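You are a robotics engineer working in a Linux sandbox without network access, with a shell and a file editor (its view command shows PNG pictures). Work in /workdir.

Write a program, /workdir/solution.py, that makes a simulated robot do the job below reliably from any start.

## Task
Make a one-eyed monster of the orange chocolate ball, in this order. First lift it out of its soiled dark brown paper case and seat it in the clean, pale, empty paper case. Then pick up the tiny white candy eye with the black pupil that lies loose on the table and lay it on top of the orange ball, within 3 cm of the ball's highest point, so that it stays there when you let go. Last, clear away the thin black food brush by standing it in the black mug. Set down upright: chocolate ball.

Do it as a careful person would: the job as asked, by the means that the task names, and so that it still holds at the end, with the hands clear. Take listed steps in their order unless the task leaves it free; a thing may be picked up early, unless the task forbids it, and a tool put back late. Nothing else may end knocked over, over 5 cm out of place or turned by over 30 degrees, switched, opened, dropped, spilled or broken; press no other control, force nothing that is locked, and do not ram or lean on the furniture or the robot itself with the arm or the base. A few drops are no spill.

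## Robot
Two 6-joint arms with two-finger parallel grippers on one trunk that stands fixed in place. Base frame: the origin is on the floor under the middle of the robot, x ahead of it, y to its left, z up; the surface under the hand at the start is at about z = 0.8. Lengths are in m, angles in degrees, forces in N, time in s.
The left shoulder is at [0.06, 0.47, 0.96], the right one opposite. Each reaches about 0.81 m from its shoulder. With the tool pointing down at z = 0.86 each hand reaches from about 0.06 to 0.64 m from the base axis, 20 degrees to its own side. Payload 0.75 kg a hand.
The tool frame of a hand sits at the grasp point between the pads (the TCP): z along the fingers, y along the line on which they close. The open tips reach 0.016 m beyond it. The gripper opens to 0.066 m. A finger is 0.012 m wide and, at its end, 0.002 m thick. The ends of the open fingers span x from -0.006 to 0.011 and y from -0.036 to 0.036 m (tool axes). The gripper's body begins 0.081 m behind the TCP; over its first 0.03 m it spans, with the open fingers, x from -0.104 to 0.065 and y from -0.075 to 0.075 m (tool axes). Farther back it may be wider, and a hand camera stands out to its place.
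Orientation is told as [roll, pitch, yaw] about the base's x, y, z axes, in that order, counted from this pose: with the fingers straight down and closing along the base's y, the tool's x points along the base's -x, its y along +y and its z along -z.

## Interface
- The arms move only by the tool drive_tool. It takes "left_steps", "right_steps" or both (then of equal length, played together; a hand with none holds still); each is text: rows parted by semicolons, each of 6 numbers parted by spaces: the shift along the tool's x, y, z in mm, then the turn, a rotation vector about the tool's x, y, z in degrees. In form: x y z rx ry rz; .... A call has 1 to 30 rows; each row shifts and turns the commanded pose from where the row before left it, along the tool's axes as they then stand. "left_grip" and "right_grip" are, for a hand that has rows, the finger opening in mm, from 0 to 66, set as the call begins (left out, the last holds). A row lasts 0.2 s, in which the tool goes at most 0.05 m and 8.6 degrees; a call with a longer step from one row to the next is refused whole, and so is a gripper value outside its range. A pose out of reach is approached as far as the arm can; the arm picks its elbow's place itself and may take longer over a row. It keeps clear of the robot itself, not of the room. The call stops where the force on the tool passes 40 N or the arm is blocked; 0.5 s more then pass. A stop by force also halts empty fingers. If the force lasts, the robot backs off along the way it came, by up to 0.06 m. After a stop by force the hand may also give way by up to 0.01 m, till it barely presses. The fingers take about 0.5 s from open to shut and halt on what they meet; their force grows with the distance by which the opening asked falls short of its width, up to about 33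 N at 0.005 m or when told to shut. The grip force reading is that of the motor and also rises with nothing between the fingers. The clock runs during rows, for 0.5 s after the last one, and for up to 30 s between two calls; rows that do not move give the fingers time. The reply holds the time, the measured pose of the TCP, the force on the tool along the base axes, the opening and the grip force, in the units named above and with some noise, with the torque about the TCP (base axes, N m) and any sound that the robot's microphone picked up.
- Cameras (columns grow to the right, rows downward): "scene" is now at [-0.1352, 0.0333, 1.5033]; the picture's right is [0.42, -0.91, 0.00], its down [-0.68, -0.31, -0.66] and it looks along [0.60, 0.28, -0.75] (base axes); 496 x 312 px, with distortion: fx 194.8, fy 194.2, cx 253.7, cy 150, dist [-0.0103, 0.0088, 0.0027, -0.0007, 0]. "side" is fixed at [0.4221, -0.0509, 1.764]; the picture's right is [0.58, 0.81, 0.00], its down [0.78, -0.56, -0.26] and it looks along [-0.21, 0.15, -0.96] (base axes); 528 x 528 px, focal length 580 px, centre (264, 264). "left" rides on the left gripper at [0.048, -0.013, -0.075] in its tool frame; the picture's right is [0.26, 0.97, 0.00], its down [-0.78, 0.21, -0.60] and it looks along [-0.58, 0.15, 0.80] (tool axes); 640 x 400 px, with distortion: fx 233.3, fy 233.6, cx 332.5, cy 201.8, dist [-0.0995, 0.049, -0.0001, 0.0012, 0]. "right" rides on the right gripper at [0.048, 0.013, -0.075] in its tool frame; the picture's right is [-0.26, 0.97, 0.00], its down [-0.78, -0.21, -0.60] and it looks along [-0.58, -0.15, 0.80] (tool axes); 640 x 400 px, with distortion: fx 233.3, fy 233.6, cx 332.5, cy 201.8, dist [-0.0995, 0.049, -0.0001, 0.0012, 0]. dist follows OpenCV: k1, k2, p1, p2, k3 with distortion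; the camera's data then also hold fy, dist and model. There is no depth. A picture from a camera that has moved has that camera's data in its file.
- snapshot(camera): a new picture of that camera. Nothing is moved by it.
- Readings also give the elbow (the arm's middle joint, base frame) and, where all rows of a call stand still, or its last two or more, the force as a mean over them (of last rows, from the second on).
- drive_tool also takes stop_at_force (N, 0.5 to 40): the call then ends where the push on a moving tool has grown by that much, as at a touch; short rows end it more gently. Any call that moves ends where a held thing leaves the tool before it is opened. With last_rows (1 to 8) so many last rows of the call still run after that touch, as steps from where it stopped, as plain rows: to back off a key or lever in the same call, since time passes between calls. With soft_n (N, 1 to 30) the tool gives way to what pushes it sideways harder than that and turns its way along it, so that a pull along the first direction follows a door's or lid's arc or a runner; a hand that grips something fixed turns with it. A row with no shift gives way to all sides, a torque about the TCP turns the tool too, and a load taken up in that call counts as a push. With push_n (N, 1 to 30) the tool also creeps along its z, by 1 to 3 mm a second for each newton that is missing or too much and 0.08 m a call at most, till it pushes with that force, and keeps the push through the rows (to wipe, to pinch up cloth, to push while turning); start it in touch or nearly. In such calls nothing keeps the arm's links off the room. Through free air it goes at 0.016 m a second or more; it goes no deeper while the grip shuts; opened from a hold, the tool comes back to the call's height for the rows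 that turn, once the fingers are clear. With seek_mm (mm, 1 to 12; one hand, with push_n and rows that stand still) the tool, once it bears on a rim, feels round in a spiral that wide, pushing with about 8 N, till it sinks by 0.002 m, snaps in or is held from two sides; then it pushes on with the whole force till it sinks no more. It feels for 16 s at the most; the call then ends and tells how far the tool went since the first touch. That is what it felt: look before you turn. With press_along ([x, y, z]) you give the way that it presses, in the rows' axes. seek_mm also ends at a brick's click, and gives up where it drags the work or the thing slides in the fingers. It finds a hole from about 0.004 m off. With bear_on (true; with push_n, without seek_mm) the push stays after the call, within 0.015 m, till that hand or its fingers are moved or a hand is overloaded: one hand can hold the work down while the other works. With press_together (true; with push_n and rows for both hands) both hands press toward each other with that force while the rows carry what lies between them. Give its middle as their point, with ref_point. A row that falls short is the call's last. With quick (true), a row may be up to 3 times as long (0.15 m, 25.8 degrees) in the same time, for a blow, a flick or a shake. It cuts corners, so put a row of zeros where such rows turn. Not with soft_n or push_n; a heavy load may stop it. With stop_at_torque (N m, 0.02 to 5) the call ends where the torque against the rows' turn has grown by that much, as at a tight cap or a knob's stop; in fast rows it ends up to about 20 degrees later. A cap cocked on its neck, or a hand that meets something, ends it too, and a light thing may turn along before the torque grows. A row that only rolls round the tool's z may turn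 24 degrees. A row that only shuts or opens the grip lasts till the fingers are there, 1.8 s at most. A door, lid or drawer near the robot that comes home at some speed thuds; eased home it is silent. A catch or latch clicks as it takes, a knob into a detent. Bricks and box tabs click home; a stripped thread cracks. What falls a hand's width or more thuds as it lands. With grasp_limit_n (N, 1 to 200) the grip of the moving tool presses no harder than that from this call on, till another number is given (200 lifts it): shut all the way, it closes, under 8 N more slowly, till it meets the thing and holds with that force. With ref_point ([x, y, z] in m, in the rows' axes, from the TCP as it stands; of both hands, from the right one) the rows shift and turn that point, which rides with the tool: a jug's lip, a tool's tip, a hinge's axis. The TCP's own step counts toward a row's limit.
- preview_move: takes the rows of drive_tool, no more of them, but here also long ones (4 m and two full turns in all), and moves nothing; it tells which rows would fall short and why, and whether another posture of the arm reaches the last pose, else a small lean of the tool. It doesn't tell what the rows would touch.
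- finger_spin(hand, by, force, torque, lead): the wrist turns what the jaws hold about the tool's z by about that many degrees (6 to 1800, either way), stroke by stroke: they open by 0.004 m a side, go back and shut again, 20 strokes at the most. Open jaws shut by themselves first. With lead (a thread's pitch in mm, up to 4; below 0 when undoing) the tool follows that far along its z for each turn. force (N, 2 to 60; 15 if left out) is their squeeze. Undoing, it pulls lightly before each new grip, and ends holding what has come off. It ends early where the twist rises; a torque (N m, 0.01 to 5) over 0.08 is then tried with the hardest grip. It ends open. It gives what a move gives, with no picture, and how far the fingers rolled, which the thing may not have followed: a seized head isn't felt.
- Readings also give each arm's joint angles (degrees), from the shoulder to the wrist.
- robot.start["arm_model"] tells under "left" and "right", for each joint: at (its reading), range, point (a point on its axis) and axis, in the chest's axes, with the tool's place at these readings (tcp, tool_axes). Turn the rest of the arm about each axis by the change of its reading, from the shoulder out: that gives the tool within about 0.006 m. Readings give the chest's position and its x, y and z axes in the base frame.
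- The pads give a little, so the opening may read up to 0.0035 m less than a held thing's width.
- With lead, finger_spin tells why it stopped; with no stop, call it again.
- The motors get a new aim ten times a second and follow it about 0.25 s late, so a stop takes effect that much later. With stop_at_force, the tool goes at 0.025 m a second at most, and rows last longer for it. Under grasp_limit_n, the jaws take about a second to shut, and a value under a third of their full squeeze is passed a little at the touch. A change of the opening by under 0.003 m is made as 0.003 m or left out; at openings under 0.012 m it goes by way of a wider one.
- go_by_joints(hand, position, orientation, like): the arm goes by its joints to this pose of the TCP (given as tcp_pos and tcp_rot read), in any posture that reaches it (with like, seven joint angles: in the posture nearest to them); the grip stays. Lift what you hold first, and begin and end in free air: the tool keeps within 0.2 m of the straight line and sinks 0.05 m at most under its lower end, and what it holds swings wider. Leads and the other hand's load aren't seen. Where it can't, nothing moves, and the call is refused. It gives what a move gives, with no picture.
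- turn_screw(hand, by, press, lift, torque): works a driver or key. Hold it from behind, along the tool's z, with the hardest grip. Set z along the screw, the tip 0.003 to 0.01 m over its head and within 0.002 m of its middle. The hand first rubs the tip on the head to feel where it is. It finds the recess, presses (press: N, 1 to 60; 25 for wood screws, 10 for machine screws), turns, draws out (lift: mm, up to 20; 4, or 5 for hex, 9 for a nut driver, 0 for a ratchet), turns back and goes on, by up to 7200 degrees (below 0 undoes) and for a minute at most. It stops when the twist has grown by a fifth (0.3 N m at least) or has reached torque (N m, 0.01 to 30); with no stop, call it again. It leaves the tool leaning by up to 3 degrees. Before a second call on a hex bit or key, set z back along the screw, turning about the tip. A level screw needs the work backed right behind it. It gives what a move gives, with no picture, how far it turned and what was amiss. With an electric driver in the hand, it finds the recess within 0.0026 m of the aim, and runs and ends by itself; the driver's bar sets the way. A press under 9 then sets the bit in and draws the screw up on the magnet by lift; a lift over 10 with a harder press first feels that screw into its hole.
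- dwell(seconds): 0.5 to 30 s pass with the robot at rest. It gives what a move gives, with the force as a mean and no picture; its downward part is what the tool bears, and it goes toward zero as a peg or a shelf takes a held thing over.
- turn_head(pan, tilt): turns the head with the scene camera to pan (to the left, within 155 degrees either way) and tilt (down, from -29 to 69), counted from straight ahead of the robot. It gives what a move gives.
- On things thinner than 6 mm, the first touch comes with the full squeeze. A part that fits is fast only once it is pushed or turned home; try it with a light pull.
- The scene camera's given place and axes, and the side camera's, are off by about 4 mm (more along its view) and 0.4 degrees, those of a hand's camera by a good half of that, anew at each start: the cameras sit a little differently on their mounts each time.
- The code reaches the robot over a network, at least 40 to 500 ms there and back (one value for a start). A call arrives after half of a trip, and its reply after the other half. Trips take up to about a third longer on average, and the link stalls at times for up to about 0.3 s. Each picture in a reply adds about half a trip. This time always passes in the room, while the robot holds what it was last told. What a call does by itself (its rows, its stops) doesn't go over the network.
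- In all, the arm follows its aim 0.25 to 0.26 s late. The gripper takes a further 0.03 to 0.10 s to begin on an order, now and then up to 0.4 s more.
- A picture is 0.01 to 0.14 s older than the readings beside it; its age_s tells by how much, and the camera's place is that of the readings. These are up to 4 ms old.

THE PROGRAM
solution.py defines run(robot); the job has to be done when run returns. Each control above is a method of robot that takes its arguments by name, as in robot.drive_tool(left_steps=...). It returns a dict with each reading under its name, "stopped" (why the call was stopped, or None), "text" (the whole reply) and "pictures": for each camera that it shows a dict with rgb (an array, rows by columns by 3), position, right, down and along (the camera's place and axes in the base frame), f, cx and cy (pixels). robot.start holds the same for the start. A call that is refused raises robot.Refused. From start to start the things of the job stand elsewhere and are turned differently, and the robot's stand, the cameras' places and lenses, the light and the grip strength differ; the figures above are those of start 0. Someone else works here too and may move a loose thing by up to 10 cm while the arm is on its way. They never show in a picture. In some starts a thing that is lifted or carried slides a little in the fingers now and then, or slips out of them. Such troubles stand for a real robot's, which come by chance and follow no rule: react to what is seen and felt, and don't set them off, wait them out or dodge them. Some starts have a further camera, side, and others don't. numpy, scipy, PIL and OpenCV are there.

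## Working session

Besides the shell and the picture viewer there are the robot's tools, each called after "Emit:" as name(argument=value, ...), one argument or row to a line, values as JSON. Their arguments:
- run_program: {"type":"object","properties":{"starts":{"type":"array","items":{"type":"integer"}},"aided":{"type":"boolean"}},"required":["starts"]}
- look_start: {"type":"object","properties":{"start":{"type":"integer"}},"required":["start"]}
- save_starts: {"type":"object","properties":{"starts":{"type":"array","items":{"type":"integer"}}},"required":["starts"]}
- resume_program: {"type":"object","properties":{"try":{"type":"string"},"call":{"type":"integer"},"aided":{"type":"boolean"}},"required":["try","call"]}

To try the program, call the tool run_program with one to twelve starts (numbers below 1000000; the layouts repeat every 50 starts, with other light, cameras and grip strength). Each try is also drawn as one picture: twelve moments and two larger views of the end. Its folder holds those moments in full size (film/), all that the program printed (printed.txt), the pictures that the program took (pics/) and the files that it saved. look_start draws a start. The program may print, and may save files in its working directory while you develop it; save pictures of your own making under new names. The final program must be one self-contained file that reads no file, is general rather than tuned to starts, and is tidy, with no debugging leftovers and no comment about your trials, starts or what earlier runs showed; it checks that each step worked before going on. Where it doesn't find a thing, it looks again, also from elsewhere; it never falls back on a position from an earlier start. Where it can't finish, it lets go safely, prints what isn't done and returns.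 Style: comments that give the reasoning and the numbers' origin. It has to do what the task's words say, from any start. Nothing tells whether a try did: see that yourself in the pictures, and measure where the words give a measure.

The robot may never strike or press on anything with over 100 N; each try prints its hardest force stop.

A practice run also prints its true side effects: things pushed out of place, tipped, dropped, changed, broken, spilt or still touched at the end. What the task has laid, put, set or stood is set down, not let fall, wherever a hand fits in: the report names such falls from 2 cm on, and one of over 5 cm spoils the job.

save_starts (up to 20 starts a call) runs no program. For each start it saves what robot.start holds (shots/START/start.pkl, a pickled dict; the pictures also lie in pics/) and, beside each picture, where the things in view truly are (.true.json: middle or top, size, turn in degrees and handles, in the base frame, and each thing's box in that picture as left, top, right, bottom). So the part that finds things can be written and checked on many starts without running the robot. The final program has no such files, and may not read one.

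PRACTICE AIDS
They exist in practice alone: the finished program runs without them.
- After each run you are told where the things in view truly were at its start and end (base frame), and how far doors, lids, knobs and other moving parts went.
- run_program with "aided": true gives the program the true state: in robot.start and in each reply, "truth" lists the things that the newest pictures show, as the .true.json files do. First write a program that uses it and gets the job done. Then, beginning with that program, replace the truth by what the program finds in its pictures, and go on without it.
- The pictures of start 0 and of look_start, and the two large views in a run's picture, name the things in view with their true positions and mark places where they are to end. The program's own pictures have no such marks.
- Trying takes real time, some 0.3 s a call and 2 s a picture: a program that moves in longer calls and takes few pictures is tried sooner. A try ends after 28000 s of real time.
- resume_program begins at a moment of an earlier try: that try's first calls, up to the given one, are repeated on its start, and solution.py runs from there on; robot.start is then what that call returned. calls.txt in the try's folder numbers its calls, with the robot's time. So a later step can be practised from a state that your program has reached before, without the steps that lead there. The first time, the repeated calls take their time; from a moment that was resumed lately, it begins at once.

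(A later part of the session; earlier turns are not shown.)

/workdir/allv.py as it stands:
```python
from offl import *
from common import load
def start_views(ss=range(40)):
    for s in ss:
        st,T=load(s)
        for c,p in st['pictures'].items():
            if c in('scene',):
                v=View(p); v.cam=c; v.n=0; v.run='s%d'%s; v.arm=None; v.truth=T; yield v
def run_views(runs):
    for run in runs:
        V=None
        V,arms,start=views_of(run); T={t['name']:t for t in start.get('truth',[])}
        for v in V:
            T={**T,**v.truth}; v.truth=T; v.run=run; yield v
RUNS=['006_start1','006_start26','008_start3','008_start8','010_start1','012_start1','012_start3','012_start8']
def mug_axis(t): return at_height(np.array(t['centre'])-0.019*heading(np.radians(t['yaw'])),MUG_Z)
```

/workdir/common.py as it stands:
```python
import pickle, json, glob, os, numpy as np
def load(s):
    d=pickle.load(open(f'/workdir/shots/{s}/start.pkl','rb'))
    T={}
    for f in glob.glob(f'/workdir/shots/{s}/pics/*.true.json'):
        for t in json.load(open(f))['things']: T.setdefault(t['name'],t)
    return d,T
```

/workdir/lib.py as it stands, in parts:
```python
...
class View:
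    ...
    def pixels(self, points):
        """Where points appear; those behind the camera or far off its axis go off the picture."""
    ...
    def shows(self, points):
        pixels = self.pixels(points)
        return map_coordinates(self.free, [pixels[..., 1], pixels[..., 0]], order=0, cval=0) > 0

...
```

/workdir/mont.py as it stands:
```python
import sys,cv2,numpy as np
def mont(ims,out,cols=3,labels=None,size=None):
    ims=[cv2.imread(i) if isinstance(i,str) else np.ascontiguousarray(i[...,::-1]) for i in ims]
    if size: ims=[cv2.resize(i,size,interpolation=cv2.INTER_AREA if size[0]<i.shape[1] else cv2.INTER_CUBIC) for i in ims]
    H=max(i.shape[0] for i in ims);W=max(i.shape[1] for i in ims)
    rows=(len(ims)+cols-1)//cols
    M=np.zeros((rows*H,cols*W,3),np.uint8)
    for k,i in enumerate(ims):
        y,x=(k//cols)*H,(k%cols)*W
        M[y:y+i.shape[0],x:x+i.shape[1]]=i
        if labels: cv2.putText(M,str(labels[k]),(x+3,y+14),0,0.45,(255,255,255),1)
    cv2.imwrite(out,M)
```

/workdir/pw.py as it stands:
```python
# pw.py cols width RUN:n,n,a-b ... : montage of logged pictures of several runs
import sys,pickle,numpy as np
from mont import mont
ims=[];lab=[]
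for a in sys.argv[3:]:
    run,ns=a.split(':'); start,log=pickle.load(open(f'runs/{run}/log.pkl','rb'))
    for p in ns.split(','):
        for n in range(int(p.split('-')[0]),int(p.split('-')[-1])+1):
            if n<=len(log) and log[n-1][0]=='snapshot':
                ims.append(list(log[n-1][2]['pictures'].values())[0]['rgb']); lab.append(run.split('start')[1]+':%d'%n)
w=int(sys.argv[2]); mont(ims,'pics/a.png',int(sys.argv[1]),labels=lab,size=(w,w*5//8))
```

Emit:
run_program(
  starts=[1,3,6,7,9,10,11,12],
  aided=true,
)

```text
start 1: the program ran to its end; ended at 384 s after 162 calls; force stops 0; side effects: none; picture: runs/015_start1/film.png
truly, at the start (base frame, m): chocolate bomb middle [0.48, -0.09, 0.833], turned -90.0 degrees; paper case middle [0.458, 0.07, 0.814], turned -174.0 degrees; candy eye middle [0.445, -0.008, 0.802], turned -169.0 degrees; food brush middle [0.322, 0.027, 0.803], turned -125.0 degrees; mug middle [0.464, 0.215, 0.847], turned 43.0 degrees; soiled paper case middle [0.48, -0.09, 0.814], turned -90.0 degrees
truly, at the end (base frame, m): chocolate bomb middle [0.46, 0.07, 0.833], turned -78.0 degrees; paper case middle [0.458, 0.069, 0.814], turned -174.0 degrees; candy eye middle [0.458, 0.072, 0.867], turned 168.0 degrees; food brush middle [0.322, 0.027, 0.803], turned -125.0 degrees; mug middle [0.464, 0.215, 0.847], turned 43.0 degrees; round piping nozzle middle [0.572, -0.394, 0.814], turned -4.0 degrees; round-tip piping bag middle [0.569, -0.488, 0.82]; soiled paper case middle [0.48, -0.09, 0.814], turned -90.0 degrees; candle remote middle [0.63, 0.57, 0.807], turned -90.0 degrees; grass piping nozzle middle [0.651, -0.394, 0.814], turned -177.0 degrees; left table drawer middle [0.521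, 0.37, 0.683], slid to 0.0 (shut 0.0, open 0.36)
truly, parts that move: right table drawer slides from 0 (shut) to 360 (open) mm: 0 at the start, 0 to 0 on the way, 0 at the end; left table drawer slides from 0 (shut) to 360 (open) mm: 0 at the start, 0 to 0 on the way, 0 at the end; remote off button slides from 0 (shut) to 2 (open) mm: -0 at the start, -0 to -0 on the way, -0 at the end; remote on button slides from 0 (shut) to 2 (open) mm: -0 at the start, -0 to -0 on the way, -0 at the end; string lights switch slides from -12 (shut) to 0 (open) mm: -0 at the start, -0 to -0 on the way, -0 at the end
102 Trouble: the brush isn't where it was
110 Trouble: the brush isn't where it was
118 Trouble: the brush isn't where it was
126 Trouble: the brush isn't where it was
134 Trouble: the brush isn't where it was
142 Trouble: the brush isn't where it was
150 Trouble: the brush isn't where it was
158 Trouble: the brush isn't where it was
158 Not done: stow_brush

start 3: the program ran to its end; ended at 399 s after 221 calls; force stops 0; side effects: none; picture: runs/015_start3/film.png
truly, at the start (base frame, m): chocolate bomb middle [0.43, -0.09, 0.833], turned -90.0 degrees; paper case middle [0.397, 0.07, 0.814], turned 30.0 degrees; candy eye middle [0.249, -0.105, 0.802], turned -56.0 degrees; food brush middle [0.318, 0.017, 0.803], turned -85.0 degrees; mug middle [0.38, 0.238, 0.847], turned -156.0 degrees; soiled paper case middle [0.43, -0.09, 0.814], turned -90.0 degrees; skeleton hand ornament middle [0.648, 0.218, 0.821], turned -90.0 degrees; chocolate bomb with eyes middle [0.661, 0.053, 0.833], turned -90.0 degrees
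truly, at the end (base frame, m): chocolate bomb middle [0.4, 0.069, 0.833], turned -78.0 degrees; paper case middle [0.397, 0.07, 0.814], turned 30.0 degrees; candy eye middle [0.423, 0.031, 0.805], turned -33.0 degrees; food brush middle [0.318, 0.017, 0.803], turned -85.0 degrees; mug middle [0.38, 0.238, 0.847], turned -156.0 degrees; round piping nozzle middle [0.522, -0.394, 0.814], turned -4.0 degrees; round-tip piping bag middle [0.519, -0.488, 0.82]; remote off button middle [0.566, 0.57, 0.815], slid to -0.0 (shut 0.0, open 0.002); soiled paper case middle [0.43, -0.09, 0.814], turned -90.0 degrees; grass piping nozzle middle [0.601, -0.394, 0.814], turned -177.0 degrees; candle remote middle [0.58, 0.57, 0.807], turned -90.0 degrees; grass-tip piping bag middle [0.602, -0.488, 0.821]; left table drawer middle [0.471, 0.37, 0.683], slid to 0.0 (shut 0.0, open 0.36); right table drawer middle [0.471, -0.27, 0.683], slid to 0.0 (shut 0.0, open 0.36); sponge middle [0.545, 0.72, 0.816]
truly, parts that move: right table drawer slides from 0 (shut) to 360 (open) mm: 0 at the start, 0 to 0 on the way, 0 at the end; left table drawer slides from 0 (shut) to 360 (open) mm: 0 at the start, 0 to 0 on the way, 0 at the end; remote off button slides from 0 (shut) to 2 (open) mm: -0 at the start, -0 to -0 on the way, -0 at the end; remote on button slides from 0 (shut) to 2 (open) mm: -0 at the start, -0 to -0 on the way, -0 at the end; string lights switch slides from -12 (shut) to 0 (open) mm: -0 at the start, -0 to -0 on the way, -0 at the end
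 98 Trouble: the left arm was stopped: stopped in row 6 (left hand): the held thing left the tool; the commanded pose is now the measured one
142 Trouble: the left arm was stopped: stopped in row 3 (left hand): the held thing left the tool; the commanded pose is now the measured one
217 The eye is nowhere to be seen.
217 Not done: place_eye

start 6: the program ran to its end; ended at 269 s after 147 calls; force stops 0; side effects: none; picture: runs/015_start6/film.png
truly, at the start (base frame, m): chocolate bomb middle [0.48, -0.04, 0.833], turned -90.0 degrees; paper case middle [0.448, 0.076, 0.814], turned -179.0 degrees; candy eye middle [0.316, 0.109, 0.802], turned 76.0 degrees; food brush middle [0.354, 0.205, 0.803], turned -91.0 degrees; mug middle [0.478, 0.257, 0.847], turned -74.0 degrees; round-tip piping bag middle [0.569, -0.438, 0.82]; teaspoon middle [0.63, -0.62, 0.807], turned 0.0 degrees; soiled paper case middle [0.48, -0.04, 0.814], turned -90.0 degrees; grass-tip piping bag middle [0.652, -0.438, 0.821]; round piping nozzle middle [0.572, -0.344, 0.814], turned -4.0 degrees; left eye of the bomb middle [0.705, 0.11, 0.866], turned -79.0 degrees
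truly, at the end (base frame, m): chocolate bomb middle [0.451, 0.076, 0.833], turned -82.0 degrees; paper case middle [0.449, 0.075, 0.814], turned -180.0 degrees; candy eye middle [0.453, 0.073, 0.867], turned 86.0 degrees; food brush middle [0.474, 0.286, 0.869], turned 80.0 degrees; mug middle [0.478, 0.257, 0.847], turned -74.0 degrees; round piping nozzle middle [0.572, -0.344, 0.814], turned -4.0 degrees; round-tip piping bag middle [0.569, -0.438, 0.82]; grass piping nozzle middle [0.651, -0.344, 0.814], turned -177.0 degrees; soiled paper case middle [0.48, -0.04, 0.814], turned -90.0 degrees; grass-tip piping bag middle [0.652, -0.438, 0.821]; remote off button middle [0.616, 0.62, 0.815], slid to -0.0 (shut 0.0, open 0.002); left table drawer middle [0.521, 0.42, 0.683], slid to 0.0 (shut 0.0, open 0.36)
truly, parts that move: remote off button slides from 0 (shut) to 2 (open) mm: -0 at the start, -0 to -0 on the way, -0 at the end; left table drawer slides from 0 (shut) to 360 (open) mm: 0 at the start, 0 to 0 on the way, 0 at the end; right table drawer slides from 0 (shut) to 360 (open) mm: 0 at the start, 0 to 0 on the way, 0 at the end; remote on button slides from 0 (shut) to 2 (open) mm: -0 at the start, -0 to -0 on the way, -0 at the end
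108 Trouble: the brush isn't where it was

start 7: the program ran to its end; ended at 270 s after 136 calls; force stops 0; side effects: none; picture: runs/015_start7/film.png
truly, at the start (base frame, m): chocolate bomb middle [0.43, -0.09, 0.833], turned -90.0 degrees; paper case middle [0.395, 0.032, 0.814], turned -3.0 degrees; candy eye middle [0.281, 0.002, 0.802], turned 89.0 degrees; food brush middle [0.269, 0.118, 0.803], turned 59.0 degrees; mug middle [0.424, 0.298, 0.847], turned -175.0 degrees; soiled paper case middle [0.43, -0.09, 0.814], turned -90.0 degrees
truly, at the end (base frame, m): chocolate bomb middle [0.394, 0.032, 0.833], turned -79.0 degrees; paper case middle [0.394, 0.031, 0.814], turned -3.0 degrees; candy eye middle [0.396, 0.029, 0.867], turned 101.0 degrees; food brush middle [0.446, 0.321, 0.875], turned -102.0 degrees; mug middle [0.424, 0.298, 0.847], turned -175.0 degrees; round piping nozzle middle [0.522, -0.394, 0.814], turned -4.0 degrees; round-tip piping bag middle [0.519, -0.488, 0.82]; soiled paper case middle [0.43, -0.09, 0.814], turned -90.0 degrees; remote off button middle [0.566, 0.57, 0.815], slid to -0.0 (shut 0.0, open 0.002); grass piping nozzle middle [0.601, -0.394, 0.814], turned -177.0 degrees; candle remote middle [0.58, 0.57, 0.807], turned -90.0 degrees; remote on button middle [0.601, 0.57, 0.815], slid to -0.0 (shut 0.0, open 0.002); grass-tip piping bag middle [0.602, -0.488, 0.821]; right table drawer middle [0.471, -0.27, 0.683], slid to 0.0 (shut 0.0, open 0.36); left table drawer middle [0.471, 0.37, 0.683], slid to 0.0 (shut 0.0, open 0.36); sponge middle [0.545, 0.72, 0.816]
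truly, parts that move: right table drawer slides from 0 (shut) to 360 (open) mm: 0 at the start, 0 to 0 on the way, 0 at the end; remote off button slides from 0 (shut) to 2 (open) mm: -0 at the start, -0 to -0 on the way, -0 at the end; remote on button slides from 0 (shut) to 2 (open) mm: -0 at the start, -0 to -0 on the way, -0 at the end; left table drawer slides from 0 (shut) to 360 (open) mm: 0 at the start, 0 to 0 on the way, 0 at the end; string lights switch slides from -12 (shut) to 0 (open) mm: -0 at the start, -0 to -0 on the way, -0 at the end

start 9: the program ran to its end; ended at 226 s after 128 calls; force stops 0; side effects: none; picture: runs/015_start9/film.png
truly, at the start (base frame, m): chocolate bomb middle [0.43, -0.09, 0.833], turned -90.0 degrees; paper case middle [0.407, 0.074, 0.814], turned -72.0 degrees; candy eye middle [0.244, -0.076, 0.802], turned -97.0 degrees; food brush middle [0.293, 0.12, 0.803], turned -127.0 degrees; mug middle [0.331, 0.291, 0.847], turned 86.0 degrees; soiled paper case middle [0.43, -0.09, 0.814], turned -90.0 degrees; left eye of the bomb middle [0.655, 0.06, 0.866], turned -79.0 degrees
truly, at the end (base frame, m): chocolate bomb middle [0.408, 0.075, 0.833], turned -78.0 degrees; paper case middle [0.407, 0.074, 0.814], turned -72.0 degrees; candy eye middle [0.407, 0.073, 0.867], turned -76.0 degrees; food brush middle [0.327, 0.285, 0.869], turned 93.0 degrees; mug middle [0.331, 0.291, 0.847], turned 86.0 degrees; round piping nozzle middle [0.522, -0.394, 0.814], turned -4.0 degrees; round-tip piping bag middle [0.519, -0.488, 0.82]; soiled paper case middle [0.43, -0.09, 0.814], turned -90.0 degrees; remote off button middle [0.566, 0.57, 0.815], slid to -0.0 (shut 0.0, open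 0.002); grass piping nozzle middle [0.601, -0.394, 0.814], turned -177.0 degrees; candle remote middle [0.58, 0.57, 0.807], turned -90.0 degrees; grass-tip piping bag middle [0.602, -0.488, 0.821]; remote on button middle [0.601, 0.57, 0.815], slid to -0.0 (shut 0.0, open 0.002); right table drawer middle [0.471, -0.27, 0.683], slid to 0.0 (shut 0.0, open 0.36); left table drawer middle [0.471, 0.37, 0.683], slid to 0.0 (shut 0.0, open 0.36); sponge middle [0.545, 0.72, 0.816]
truly, parts that move: right table drawer slides from 0 (shut) to 360 (open) mm: 0 at the start, 0 to 0 on the way, 0 at the end; left table drawer slides from 0 (shut) to 360 (open) mm: 0 at the start, 0 to 0 on the way, 0 at the end; remote off button slides from 0 (shut) to 2 (open) mm: -0 at the start, -0 to -0 on the way, -0 at the end; remote on button slides from 0 (shut) to 2 (open) mm: -0 at the start, -0 to -0 on the way, -0 at the end; string lights switch slides from -12 (shut) to 0 (open) mm: -0 at the start, -0 to -0 on the way, -0 at the end

start 10: the program ran to its end; ended at 240 s after 147 calls; force stops 0; side effects: none; picture: runs/015_start10/film.png
truly, at the start (base frame, m): chocolate bomb middle [0.43, -0.09, 0.833], turned -90.0 degrees; paper case middle [0.427, 0.068, 0.814], turned -154.0 degrees; candy eye middle [0.273, 0.009, 0.802], turned 160.0 degrees; food brush middle [0.269, 0.141, 0.803], turned 131.0 degrees; mug middle [0.356, 0.293, 0.847], turned -178.0 degrees; soiled paper case middle [0.43, -0.09, 0.814], turned -90.0 degrees; skeleton hand ornament middle [0.648, 0.218, 0.821], turned -90.0 degrees; left eye of the bomb middle [0.655, 0.06, 0.866], turned -79.0 degrees; left table drawer middle [0.471, 0.37, 0.683], slid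 to 0.0 (shut 0.0, open 0.36); chocolate bomb with eyes middle [0.661, 0.053, 0.833], turned -90.0 degrees
truly, at the end (base frame, m): chocolate bomb middle [0.429, 0.07, 0.833], turned -80.0 degrees; paper case middle [0.427, 0.068, 0.814], turned -154.0 degrees; candy eye middle [0.425, 0.073, 0.867], turned 177.0 degrees; food brush middle [0.389, 0.277, 0.875], turned 133.0 degrees; mug middle [0.356, 0.293, 0.847], turned -178.0 degrees; round piping nozzle middle [0.522, -0.394, 0.814], turned -4.0 degrees; round-tip piping bag middle [0.519, -0.488, 0.82]; remote off button middle [0.566, 0.57, 0.815], slid to -0.0 (shut 0.0, open 0.002); soiled paper case middle [0.43, -0.09, 0.814], turned -90.0 degrees; grass piping nozzle middle [0.601, -0.394, 0.814], turned -177.0 degrees; candle remote middle [0.58, 0.57, 0.807], turned -90.0 degrees; remote on button middle [0.601, 0.57, 0.815], slid to -0.0 (shut 0.0, open 0.002); grass-tip piping bag middle [0.602, -0.488, 0.821]; right table drawer middle [0.471, -0.27, 0.683], slid to 0.0 (shut 0.0, open 0.36); left table drawer middle [0.471, 0.37, 0.683], slid to 0.0 (shut 0.0, open 0.36); sponge middle [0.545, 0.72, 0.816]
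truly, parts that move: left table drawer slides from 0 (shut) to 360 (open) mm: 0 at the start, 0 to 0 on the way, 0 at the end; right table drawer slides from 0 (shut) to 360 (open) mm: 0 at the start, 0 to 0 on the way, 0 at the end; remote off button slides from 0 (shut) to 2 (open) mm: -0 at the start, -0 to -0 on the way, -0 at the end; remote on button slides from 0 (shut) to 2 (open) mm: -0 at the start, -0 to -0 on the way, -0 at the end; string lights switch slides from -12 (shut) to 0 (open) mm: -0 at the start, -0 to -0 on the way, -0 at the end
104 Trouble: the brush isn't where it was

start 11: the program ran to its end; ended at 268 s after 138 calls; force stops 0; side effects: none; picture: runs/015_start11/film.png
truly, at the start (base frame, m): chocolate bomb middle [0.48, -0.04, 0.833], turned -90.0 degrees; paper case middle [0.439, 0.071, 0.814], turned -55.0 degrees; food brush middle [0.349, 0.226, 0.803], turned 48.0 degrees; mug middle [0.484, 0.306, 0.847], turned 76.0 degrees; soiled paper case middle [0.48, -0.04, 0.814], turned -90.0 degrees
truly, at the end (base frame, m): chocolate bomb middle [0.442, 0.071, 0.833], turned -82.0 degrees; paper case middle [0.44, 0.07, 0.814], turned -56.0 degrees; candy eye middle [0.446, 0.065, 0.866], turned 65.0 degrees; food brush middle [0.484, 0.308, 0.874], turned -105.0 degrees; mug middle [0.484, 0.306, 0.847], turned 76.0 degrees; round piping nozzle middle [0.572, -0.344, 0.814], turned -4.0 degrees; round-tip piping bag middle [0.569, -0.438, 0.82]; grass piping nozzle middle [0.651, -0.344, 0.814], turned -177.0 degrees; remote off button middle [0.616, 0.62, 0.815], slid to -0.0 (shut 0.0, open 0.002); grass-tip piping bag middle [0.652, -0.438, 0.821]; soiled paper case middle [0.48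, -0.04, 0.814], turned -90.0 degrees; left table drawer middle [0.521, 0.42, 0.683], slid to 0.0 (shut 0.0, open 0.36)
truly, parts that move: remote off button slides from 0 (shut) to 2 (open) mm: -0 at the start, -0 to -0 on the way, -0 at the end; left table drawer slides from 0 (shut) to 360 (open) mm: 0 at the start, 0 to 0 on the way, 0 at the end; right table drawer slides from 0 (shut) to 360 (open) mm: 0 at the start, 0 to 0 on the way, 0 at the end; remote on button slides from 0 (shut) to 2 (open) mm: -0 at the start, -0 to -0 on the way, -0 at the end

start 12: the program ran to its end; ended at 298 s after 150 calls; force stops 0; side effects: none; picture: runs/015_start12/film.png
truly, at the start (base frame, m): chocolate bomb middle [0.48, -0.09, 0.833], turned -90.0 degrees; paper case middle [0.469, 0.039, 0.814], turned 131.0 degrees; food brush middle [0.325, 0.119, 0.803], turned -102.0 degrees; mug middle [0.454, 0.261, 0.847], turned -37.0 degrees; soiled paper case middle [0.48, -0.09, 0.814], turned -90.0 degrees
truly, at the end (base frame, m): chocolate bomb middle [0.471, 0.039, 0.833], turned -80.0 degrees; paper case middle [0.469, 0.038, 0.814], turned 131.0 degrees; candy eye middle [0.474, 0.041, 0.867], turned 146.0 degrees; food brush middle [0.445, 0.292, 0.875], turned -103.0 degrees; mug middle [0.454, 0.261, 0.847], turned -37.0 degrees; round piping nozzle middle [0.572, -0.394, 0.814], turned -4.0 degrees; round-tip piping bag middle [0.569, -0.488, 0.82]; soiled paper case middle [0.48, -0.09, 0.814], turned -90.0 degrees; remote off button middle [0.616, 0.57, 0.815], slid to -0.0 (shut 0.0, open 0.002); grass piping nozzle middle [0.651, -0.394, 0.814], turned -177.0 degrees; candle remote middle [0.63, 0.57, 0.807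], turned -90.0 degrees; right table drawer middle [0.521, -0.27, 0.683], slid to 0.0 (shut 0.0, open 0.36); grass-tip piping bag middle [0.652, -0.488, 0.821]
truly, parts that move: right table drawer slides from 0 (shut) to 360 (open) mm: 0 at the start, 0 to 0 on the way, 0 at the end; remote off button slides from 0 (shut) to 2 (open) mm: -0 at the start, -0 to -0 on the way, -0 at the end; remote on button slides from 0 (shut) to 2 (open) mm: -0 at the start, -0 to -0 on the way, -0 at the end; left table drawer slides from 0 (shut) to 360 (open) mm: 0 at the start, 0 to 0 on the way, 0 at the end; string lights switch slides from -12 (shut) to 0 (open) mm: -0 at the start, -0 to -0 on the way, -0 at the end
 75 Trouble: the eye isn't where it was
```

```bash
cd /workdir && grep "brush" runs/015_start1/out.txt | head -8 | cut -c1-160; grep "brush" runs/015_start6/out.txt runs/015_start10/out.txt| cut -c16-170; python lg.py 015_start3 88 146 | grep -v snap | cut -c1-180; python pw.py 3 520 015_start1:102 015_start6:108 015_start10:104 015_start12:75
```

```text
 34 # found brush 3 4 [370.9   87.54 803.   282.9  -37.62 803.  ]
100 # plan brush left 1.1199999999999999 1 -1 0
102 # sight brush []
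102 Trouble: the brush isn't where it was
107 # search brush [326.9   24.96 800.  ] [(np.float64(0.1270000000000001), array([368.69,  86.47, 803.  , 280.29, -38.42, 803.  ]))]
107 # plan brush left 1.17 1 -1 10
110 # sight brush []
110 Trouble: the brush isn't where it was
/out.txt: 34 # found brush 7 7 [362.41 275.98 803.   358.48 123.03 803.  ]
/out.txt:106 # plan brush left 0.5699999999999998 -1 -1 10
/out.txt:108 # sight brush []
/out.txt:108 Trouble: the brush isn't where it was
/out.txt:113 # search brush [360.44 199.51 800.  ] [(np.float64(0.14900000000000013), array([361.6 , 275.96, 803.  , 357.46, 123.02, 803.  ]))]
/out.txt:113 # plan brush left 0.5910965577211622 -1 1 20
/out.txt:115 # sight brush [array([-0.15,  2.47,  0.  , -0.9 ,  2.49,  0.  ])]
/out.txt:118 # brush nearby 0.79928666 [-0.5   0.02  0.  ]
/out.txt:127 # grip brush 0.0054 22.0
/out.txt:143 # brush in mug 0.4469421
0/out.txt: 34 # found brush 5 5 [314.83  85.18 803.   214.73 200.89 803.  ]
0/out.txt:102 # plan brush left 1.0931576409274633 1 -1 0
0/out.txt:104 # sight brush []
0/out.txt:104 Trouble: the brush isn't where it was
0/out.txt:109 # search brush [264.78 143.04 800.  ] []
0/out.txt:111 # search brush [280. 180. 800.] []
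0/out.txt:113 # search brush [200. 180. 800.] [(np.float64(0.13300000000000012), array([313.51,  85.36, 803.  , 214.61, 202.09, 803.  ]))]
0/out.txt:113 # plan brush left 1.0931576409274633 1 -1 0
0/out.txt:115 # sight brush [array([ 1.17,  0.01,  0.  ,  0.16, -0.85,  0.  ])]
0/out.txt:118 # brush nearby 0.59387445 [ 0.38  0.33 -0.  ]
0/out.txt:126 # grip brush 0.0045 20.3
0/out.txt:143 # brush in mug 0.6747178
88 153.5 l 4 [ 245.3 -109.3  829.4] F [-6.7 23.7  2.4] o 24.3 0.1    
89 154.9 l 4 [ 245.4 -109.6  823.9] F [-8.3 24.2  3.2] o 24.3 0.1    
90 156.2 l 3 [ 246.3 -112.2  823.8] F [-0.8  2.6  5.5] o 24.3 0.0    
91 157.4 l 3 [ 246.1 -112.   821.6] F [-5.7 14.1  5.9] o 24.3 0.1    
92 158.6 l 3 [ 246.2 -112.1  821.6] F [-4.5 12.1  8.1] o 24.3 0.7    
93 159.6 l 2 [ 246.2 -112.1  821.6] F [-5.1 12.9  7. ] o 24.3 0.6    
95 162.1 l 4 [ 242.9 -113.8  821.5] F [-4.5  7.2  4.8] o 9.7 7.4 0   candy eye[ 246 -106  802  -57    3] 
96 163.1 l 2 [ 242.9 -113.9  821.5] F [-4.9  6.5  5.1] o 9.7 7.6    
97 165.1 l 7 [ 246.5 -112.9  843. ] F [-2.   2.3 -8.6] o 9.7 7.7    candy eye[ 249 -105  824  -57    3] 
98 167.0 l 18 [ 253.5 -119.8  909.8] F [-7.8 27.5 -4. ] o 0.0 16.5  stopped in row 6 (left hand): the held thing left the tool;   candy eye[ 250 -112  802 -115    0] 
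99 168.2 l 3 [ 253.4 -120.1  909.8] F [-8.  25.2 -2.4] o 0.0 16.5    
100 169.8 l 4 [ 253.2 -120.5  910.1] F [-8.  26.2 -2.6] o 24.0 0.1 24   
101 172.7 l 11 [ 254.9 -122.5  963.3] F [ 0.   1.  -8.6] o 24.0 0.1    
102 173.5 r 1 [ 298.8 -361.2 1063.6] F [-7.7 -4.  -4. ] o 66.0 0.1    
103 178.8 l 23 [ 308.8  450.2 1066. ] F [13.2 -2.8  6.8] o 24.0 0.0    
104 179.6 l 1 [ 306.9  451.7 1065.7] F [-5.7  2.2 -3. ] o 24.0 0.1    
105 183.0 r 13 [ 267.1 -141.3  973. ] F [ -7.3 -12.7  -1.5] o 66.0 0.1    
107 187.6 r 13 [ 299.7 -360.4 1064.5] F [10.1  5.9  3. ] o 66.0 0.1    
108 193.1 l 24 [232.9 -78.1 926.7] F [-5.6 21.1 -1.4] o 24.0 0.0    
111 196.6 l 12 [ 246.4 -119.9  828.8] F [-7.2 18.7  2.6] o 24.0 0.0    
113 198.2 l 4 [ 247.9 -122.3  823.4] F [-7.8 23.2  3.2] o 24.0 0.0    
114 199.7 l 4 [ 248.7 -122.4  823.7] F [  9.6 -28.3  -5.1] o 24.0 0.0    
115 201.1 l 4 [ 247.9 -121.1  822.1] F [-7.  24.2  3.9] o 24.0 0.0    
116 202.3 l 3 [ 247.9 -121.2  822.1] F [-3.1  7.5  7.5] o 24.0 0.1    
117 203.5 l 3 [ 247.9 -121.2  822.1] F [-4.  10.7  8.8] o 24.0 0.0    
118 204.7 l 3 [ 247.9 -121.3  822. ] F [-3.5  9.8 12. ] o 24.0 0.1    
119 206.0 l 3 [ 247.9 -121.5  822. ] F [-3.3  9.7 14.7] o 24.0 0.1    
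120 207.0 l 2 [ 248.  -121.3  822.1] F [-5.1 17.2  5.3] o 24.0 0.1    
122 208.8 l 5 [ 249.  -120.2  829.3] F [-0.1 -0.8 -9.3] o 24.0 0.0    
123 210.3 l 4 [ 247.  -118.9  831.7] F [ 10.9 -29.5  -5.1] o 24.0 0.1    
124 211.7 l 4 [ 247.  -119.   832.1] F [  7.8 -28.5  -5. ] o 24.0 0.1    
125 213.1 l 4 [ 246.3 -117.7  831.2] F [  8.4 -30.   -5.1] o 24.0 0.1    
126 214.8 l 5 [ 245.1 -115.8  825.8] F [-2.3  4.4  5.3] o 24.0 0.1    
127 216.0 l 3 [ 245.8 -115.1  822.2] F [-3.3 11.4  4.6] o 24.0 0.1    
128 217.2 l 3 [ 245.9 -115.4  822.1] F [-3.1 10.2  7. ] o 24.0 0.1    
129 218.2 l 2 [ 245.9 -115.4  822.1] F [-1.1  0.   7.7] o 24.0 0.0    
131 220.8 l 4 [ 246.2 -116.2  822.1] F [-5.1 11.4  3.7] o 8.8 12.5 0   candy eye[ 251 -111  802 -114    0] 
132 221.9 l 2 [ 246.2 -116.2  822.1] F [-4.3  9.9  4.4] o 8.8 12.8    
133 223.9 l 7 [ 247.  -116.4  842.3] F [-1.9  4.  -9.7] o 8.8 12.1    candy eye[ 251 -112  822 -115    0] 
134 228.2 l 18 [396.5  64.2 901.8] F [ 13.  -17.1  -1.3] o 8.8 12.3    candy eye[399  68 884 -92   1] 
136 229.9 l 4 [397.1  67.1 893.6] F [ 2.1 -1.5  6.1] o 8.8 12.0    candy eye[400  71 876 -92   1] 
137 231.3 l 4 [398.5  66.1 893.9] F [-4.6  7.1  2.3] o 8.8 12.3    candy eye[401  70 876 -92   1] 
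138 232.8 l 4 [397.9  66.1 894.6] F [ 6.2 -5.8 -6.9] o 8.8 12.0    candy eye[400  70 876 -92   1] 
139 234.2 l 4 [395.4  67.8 892.6] F [ 13.7 -15.9  -3.1] o 8.8 12.9    candy eye[398  72 875 -92   1] 
141 235.9 l 4 [396.1  65.4 889.6] F [-1.2  1.7  5.9] o 8.8 12.3    candy eye[399  70 872 -92   1] 
142 237.6 l 3 [396.2  66.3 885.7] F [-1.1  2.6 -0.8] o 0.0 16.4  stopped in row 3 (left hand): the held thing left the tool;   candy eye[423  31 805 -33 103] 
143 238.8 l 3 [396.1  66.2 885.8] F [-1.8  1.6  0.2] o 0.0 16.6    
144 240.4 l 4 [395.4  65.5 885.9] F [ 0.5 -2.4 -0.3] o 24.0 0.1 24   
145 243.2 l 11 [396.7  65.9 941.5] F [  0.2  -0.5 -10.2] o 24.0 0.1    
146 244.1 r 1 [ 299.  -360.8 1063.8] F [-7.  -4.8 -3.2] o 66.0 0.0    
```

View /workdir/pics/a.png

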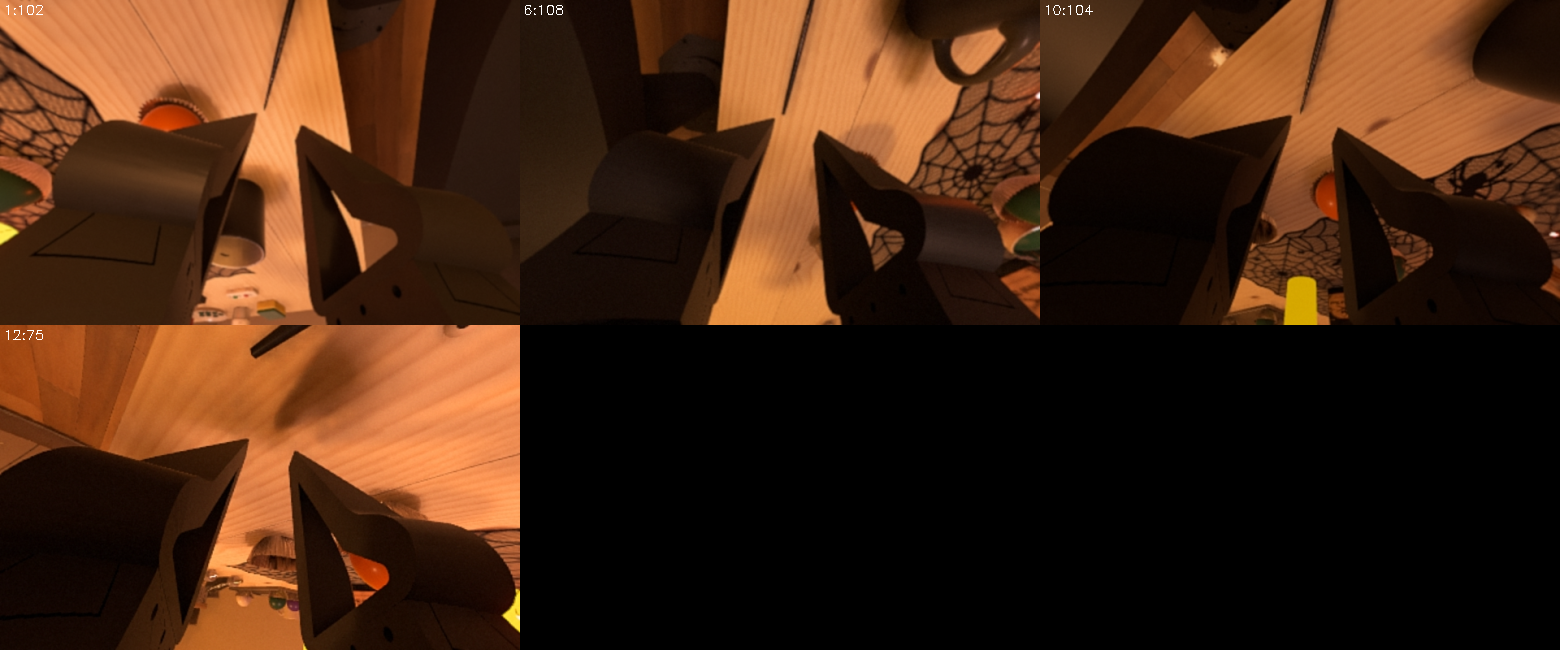

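```bash
cd /workdir && grep -E "in hand|plan|grip|eye miss" runs/015_start3/out.txt | cut -c1-120; cat > t37.py <<'E'
from allv import *
ims=[];lab=[]
for v in run_views(['015_start3']):
    if v.cam=='scene' or v.n<145: continue
    e=np.array([0.423,0.031,0.805]); d=np.linalg.norm(e-v.place)
    if v.shows(e[None])[0] and d<0.33:
        c=v.pixels(e); r=v.f*0.04/d
        ims.append(cv2.getRectSubPix(v.rgb,(int(2*r),int(2*r)),tuple(map(float,c))).astype(np.uint8)); lab.append('%d %.2f'%(v.n,d))
mont(ims[:12],'pics/a.png',6,labels=lab[:12],size=(250,250))
E
timeout 500 python t37.py
```

```text
 34 # plan ball right 25.0 0.7057052567333801
 49 # grip ball 0.062 14.8
 51 # in hand [ 1.14 -0.05 -6.11] 0.062 14.3
 53 # in hand [4.44 0.09 0.75] 0.062 14.6
 54 # in hand [4.44 0.12 0.74] 0.062 14.6
 58 # in hand [ 4.5  -0.    0.69] 0.062 15.1
 68 # plan eye left 14.999999999999998 0.8339776344499022
 83 # eye miss [ 6.94 -0.8  -1.86] 805.3401746867529 0.39994630217552185
 94 # eye miss [ 1.8   0.47 -0.48] 805.4068043375879 0.5127867460250854
 96 # grip eye 0.0097 7.6
106 # plan eye left 20.0 0.7905604897606805
121 # eye miss [ 4.05 -0.02 -1.47] 805.5200885013965 0.4705165922641754
130 # eye miss [-1.66  0.22  0.6 ] 805.4866456924378 0.43255850672721863
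132 # grip eye 0.0088 12.8
```

View /workdir/pics/a.png

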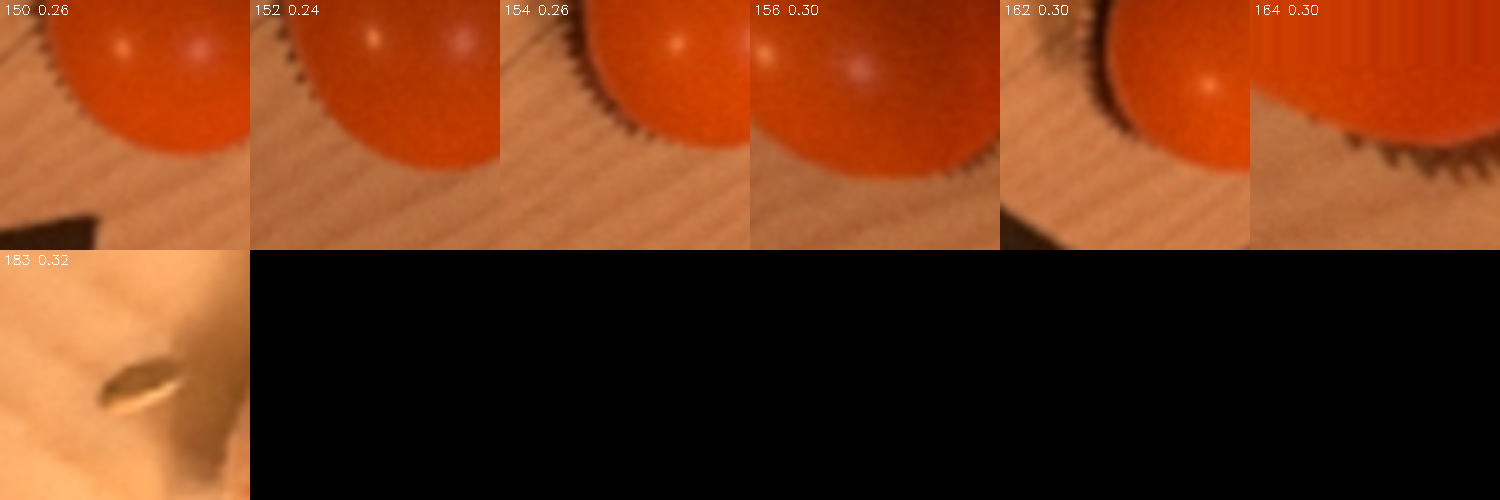

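```bash
cd /workdir && for s in 6 7 9 10 11 12; do echo $s $(grep -E "mug contrast" runs/015_start$s/out.txt | awk '{printf "%s:%.2f ",$1,$5}') $(grep -E "release|brush in mug" runs/015_start$s/out.txt | cut -c6-); done; python lg.py 015_start9 45 130 | grep -v snap | awk '{print $1,$2,$4}' | tr '\n' ';'; cat t24.py | head -40
```

```text
6 37:0.88 40:0.86 71:0.00 116:0.85 132:0.83 139:0.86 release [0.42 0.08 0.35] brush in mug 0.4469421
7 37:0.79 40:0.76 71:0.86 103:0.00 117:0.85 128:0.86 release [ 0.61 -0.73 -0.93] brush in mug 0.7182545
9 37:0.85 40:0.86 70:0.90 97:0.82 113:0.86 120:0.87 release [ 0.08 -0.99 0.06] brush in mug 0.38621
10 37:0.85 40:0.85 73:0.89 116:0.92 131:0.87 139:0.91 release [-1.24 0.98 -0.66] brush in mug 0.6747178
11 37:0.83 40:0.78 77:0.84 109:0.00 123:0.81 130:0.84 release [ 1.18 -2.24 -0.13] brush in mug 0.6630485
12 37:0.92 40:0.91 73:0.88 85:1.00 118:0.00 134:0.89 142:0.94 release [1.41 0.59 0.25] brush in mug 0.5354645
45 92.0 4;46 94.3 8;48 96.2 4;49 97.3 2;50 100.2 11;52 104.5 17;55 106.8 5;57 109.5 9;58 110.8 3;59 112.1 3;60 113.1 2;62 114.9 4;63 117.8 11;64 123.1 23;65 127.6 19;67 131.8 11;68 133.5 4;71 137.1 12;73 138.9 4;74 140.3 4;75 142.0 5;76 143.2 3;77 144.5 3;78 145.8 3;79 146.8 2;81 149.6 4;82 150.6 2;83 152.7 7;84 157.0 18;86 159.1 5;88 160.9 4;89 162.1 3;91 164.1 4;92 166.9 11;93 168.4 4;95 173.5 19;98 177.4 13;99 178.9 4;101 181.0 6;102 182.3 3;103 183.6 3;104 184.8 3;105 185.9 2;107 188.2 4;108 189.2 2;109 191.7 9;110 195.8 17;112 200.6 19;114 203.9 12;115 205.8 6;116 207.1 3;117 208.3 3;118 209.6 3;119 210.7 2;121 212.6 4;122 215.5 11;123 220.4 21;125 221.9 1;126 224.9 12;127 225.8 1;from allv import *
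# t24.py name : true and false sightings over all logged views
import sys
name=sys.argv[1]; tn={'mug':'mug','ball':'chocolate bomb','clean case':'paper case','eye':'candy eye','brush':'food brush'}[name]
runs=sys.argv[2:] or RUNS
rows=[]; err=[]
for v in itertools.chain(run_views(runs),start_views() if len(sys.argv)<3 and name not in('eye','brush') else []):
    if tn not in v.truth: continue
    if v.run=='012_start3' and v.n>300: continue
    t=v.truth[tn]; m=mug_axis(t) if name=='mug' else np.array(t['centre']); got=-9
    if name=='clean case':
        if apart(m,np.array(v.truth['chocolate bomb']['centre']))<0.06: continue
    for s,p in FINDERS[name](v):
        p=middle_of(p)
        if apart(p,m)<0.028: got=max(got,s); err.append((v.cam,np.linalg.norm(m-v.place),*(p-m)))
        else: rows.append((s,v.run,v.n,v.cam,p,p-m))
    sh=v.shows(m+{'mug':0.038,'ball':0.03,'clean case':0.038,'eye':0.006,'brush':0.03}[name]*circle(36)).mean()
    if sh>0.7: rows.append((got,v.run,v.n,v.cam,None,sh,np.linalg.norm(m-v.place)))
T=sorted([r for r in rows if r[4] is None],key=lambda r:(r[0],r[6])); F=sorted([r for r in rows if r[4] is not None],key=lambda r:-r[0])
for cam in ('scene','hand'):
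    t=[r for r in T if (r[3]=='scene')==(cam=='scene')]
    if not t: continue
    print(cam,len(t),'missed',sum(r[0]==-9 for r in t),np.percentile([r[0] for r in t if r[0]>-9] or [0],[0,5,25,50,90]))
    print([(round(float(r[0]),2),r[1].replace('start',''),r[2],round(float(r[5]),1),round(float(r[6]),2)) for r in t[:12]])
print('false',len(F))
for r in F[:10]: print(round(r[0],2),r[1:])
```

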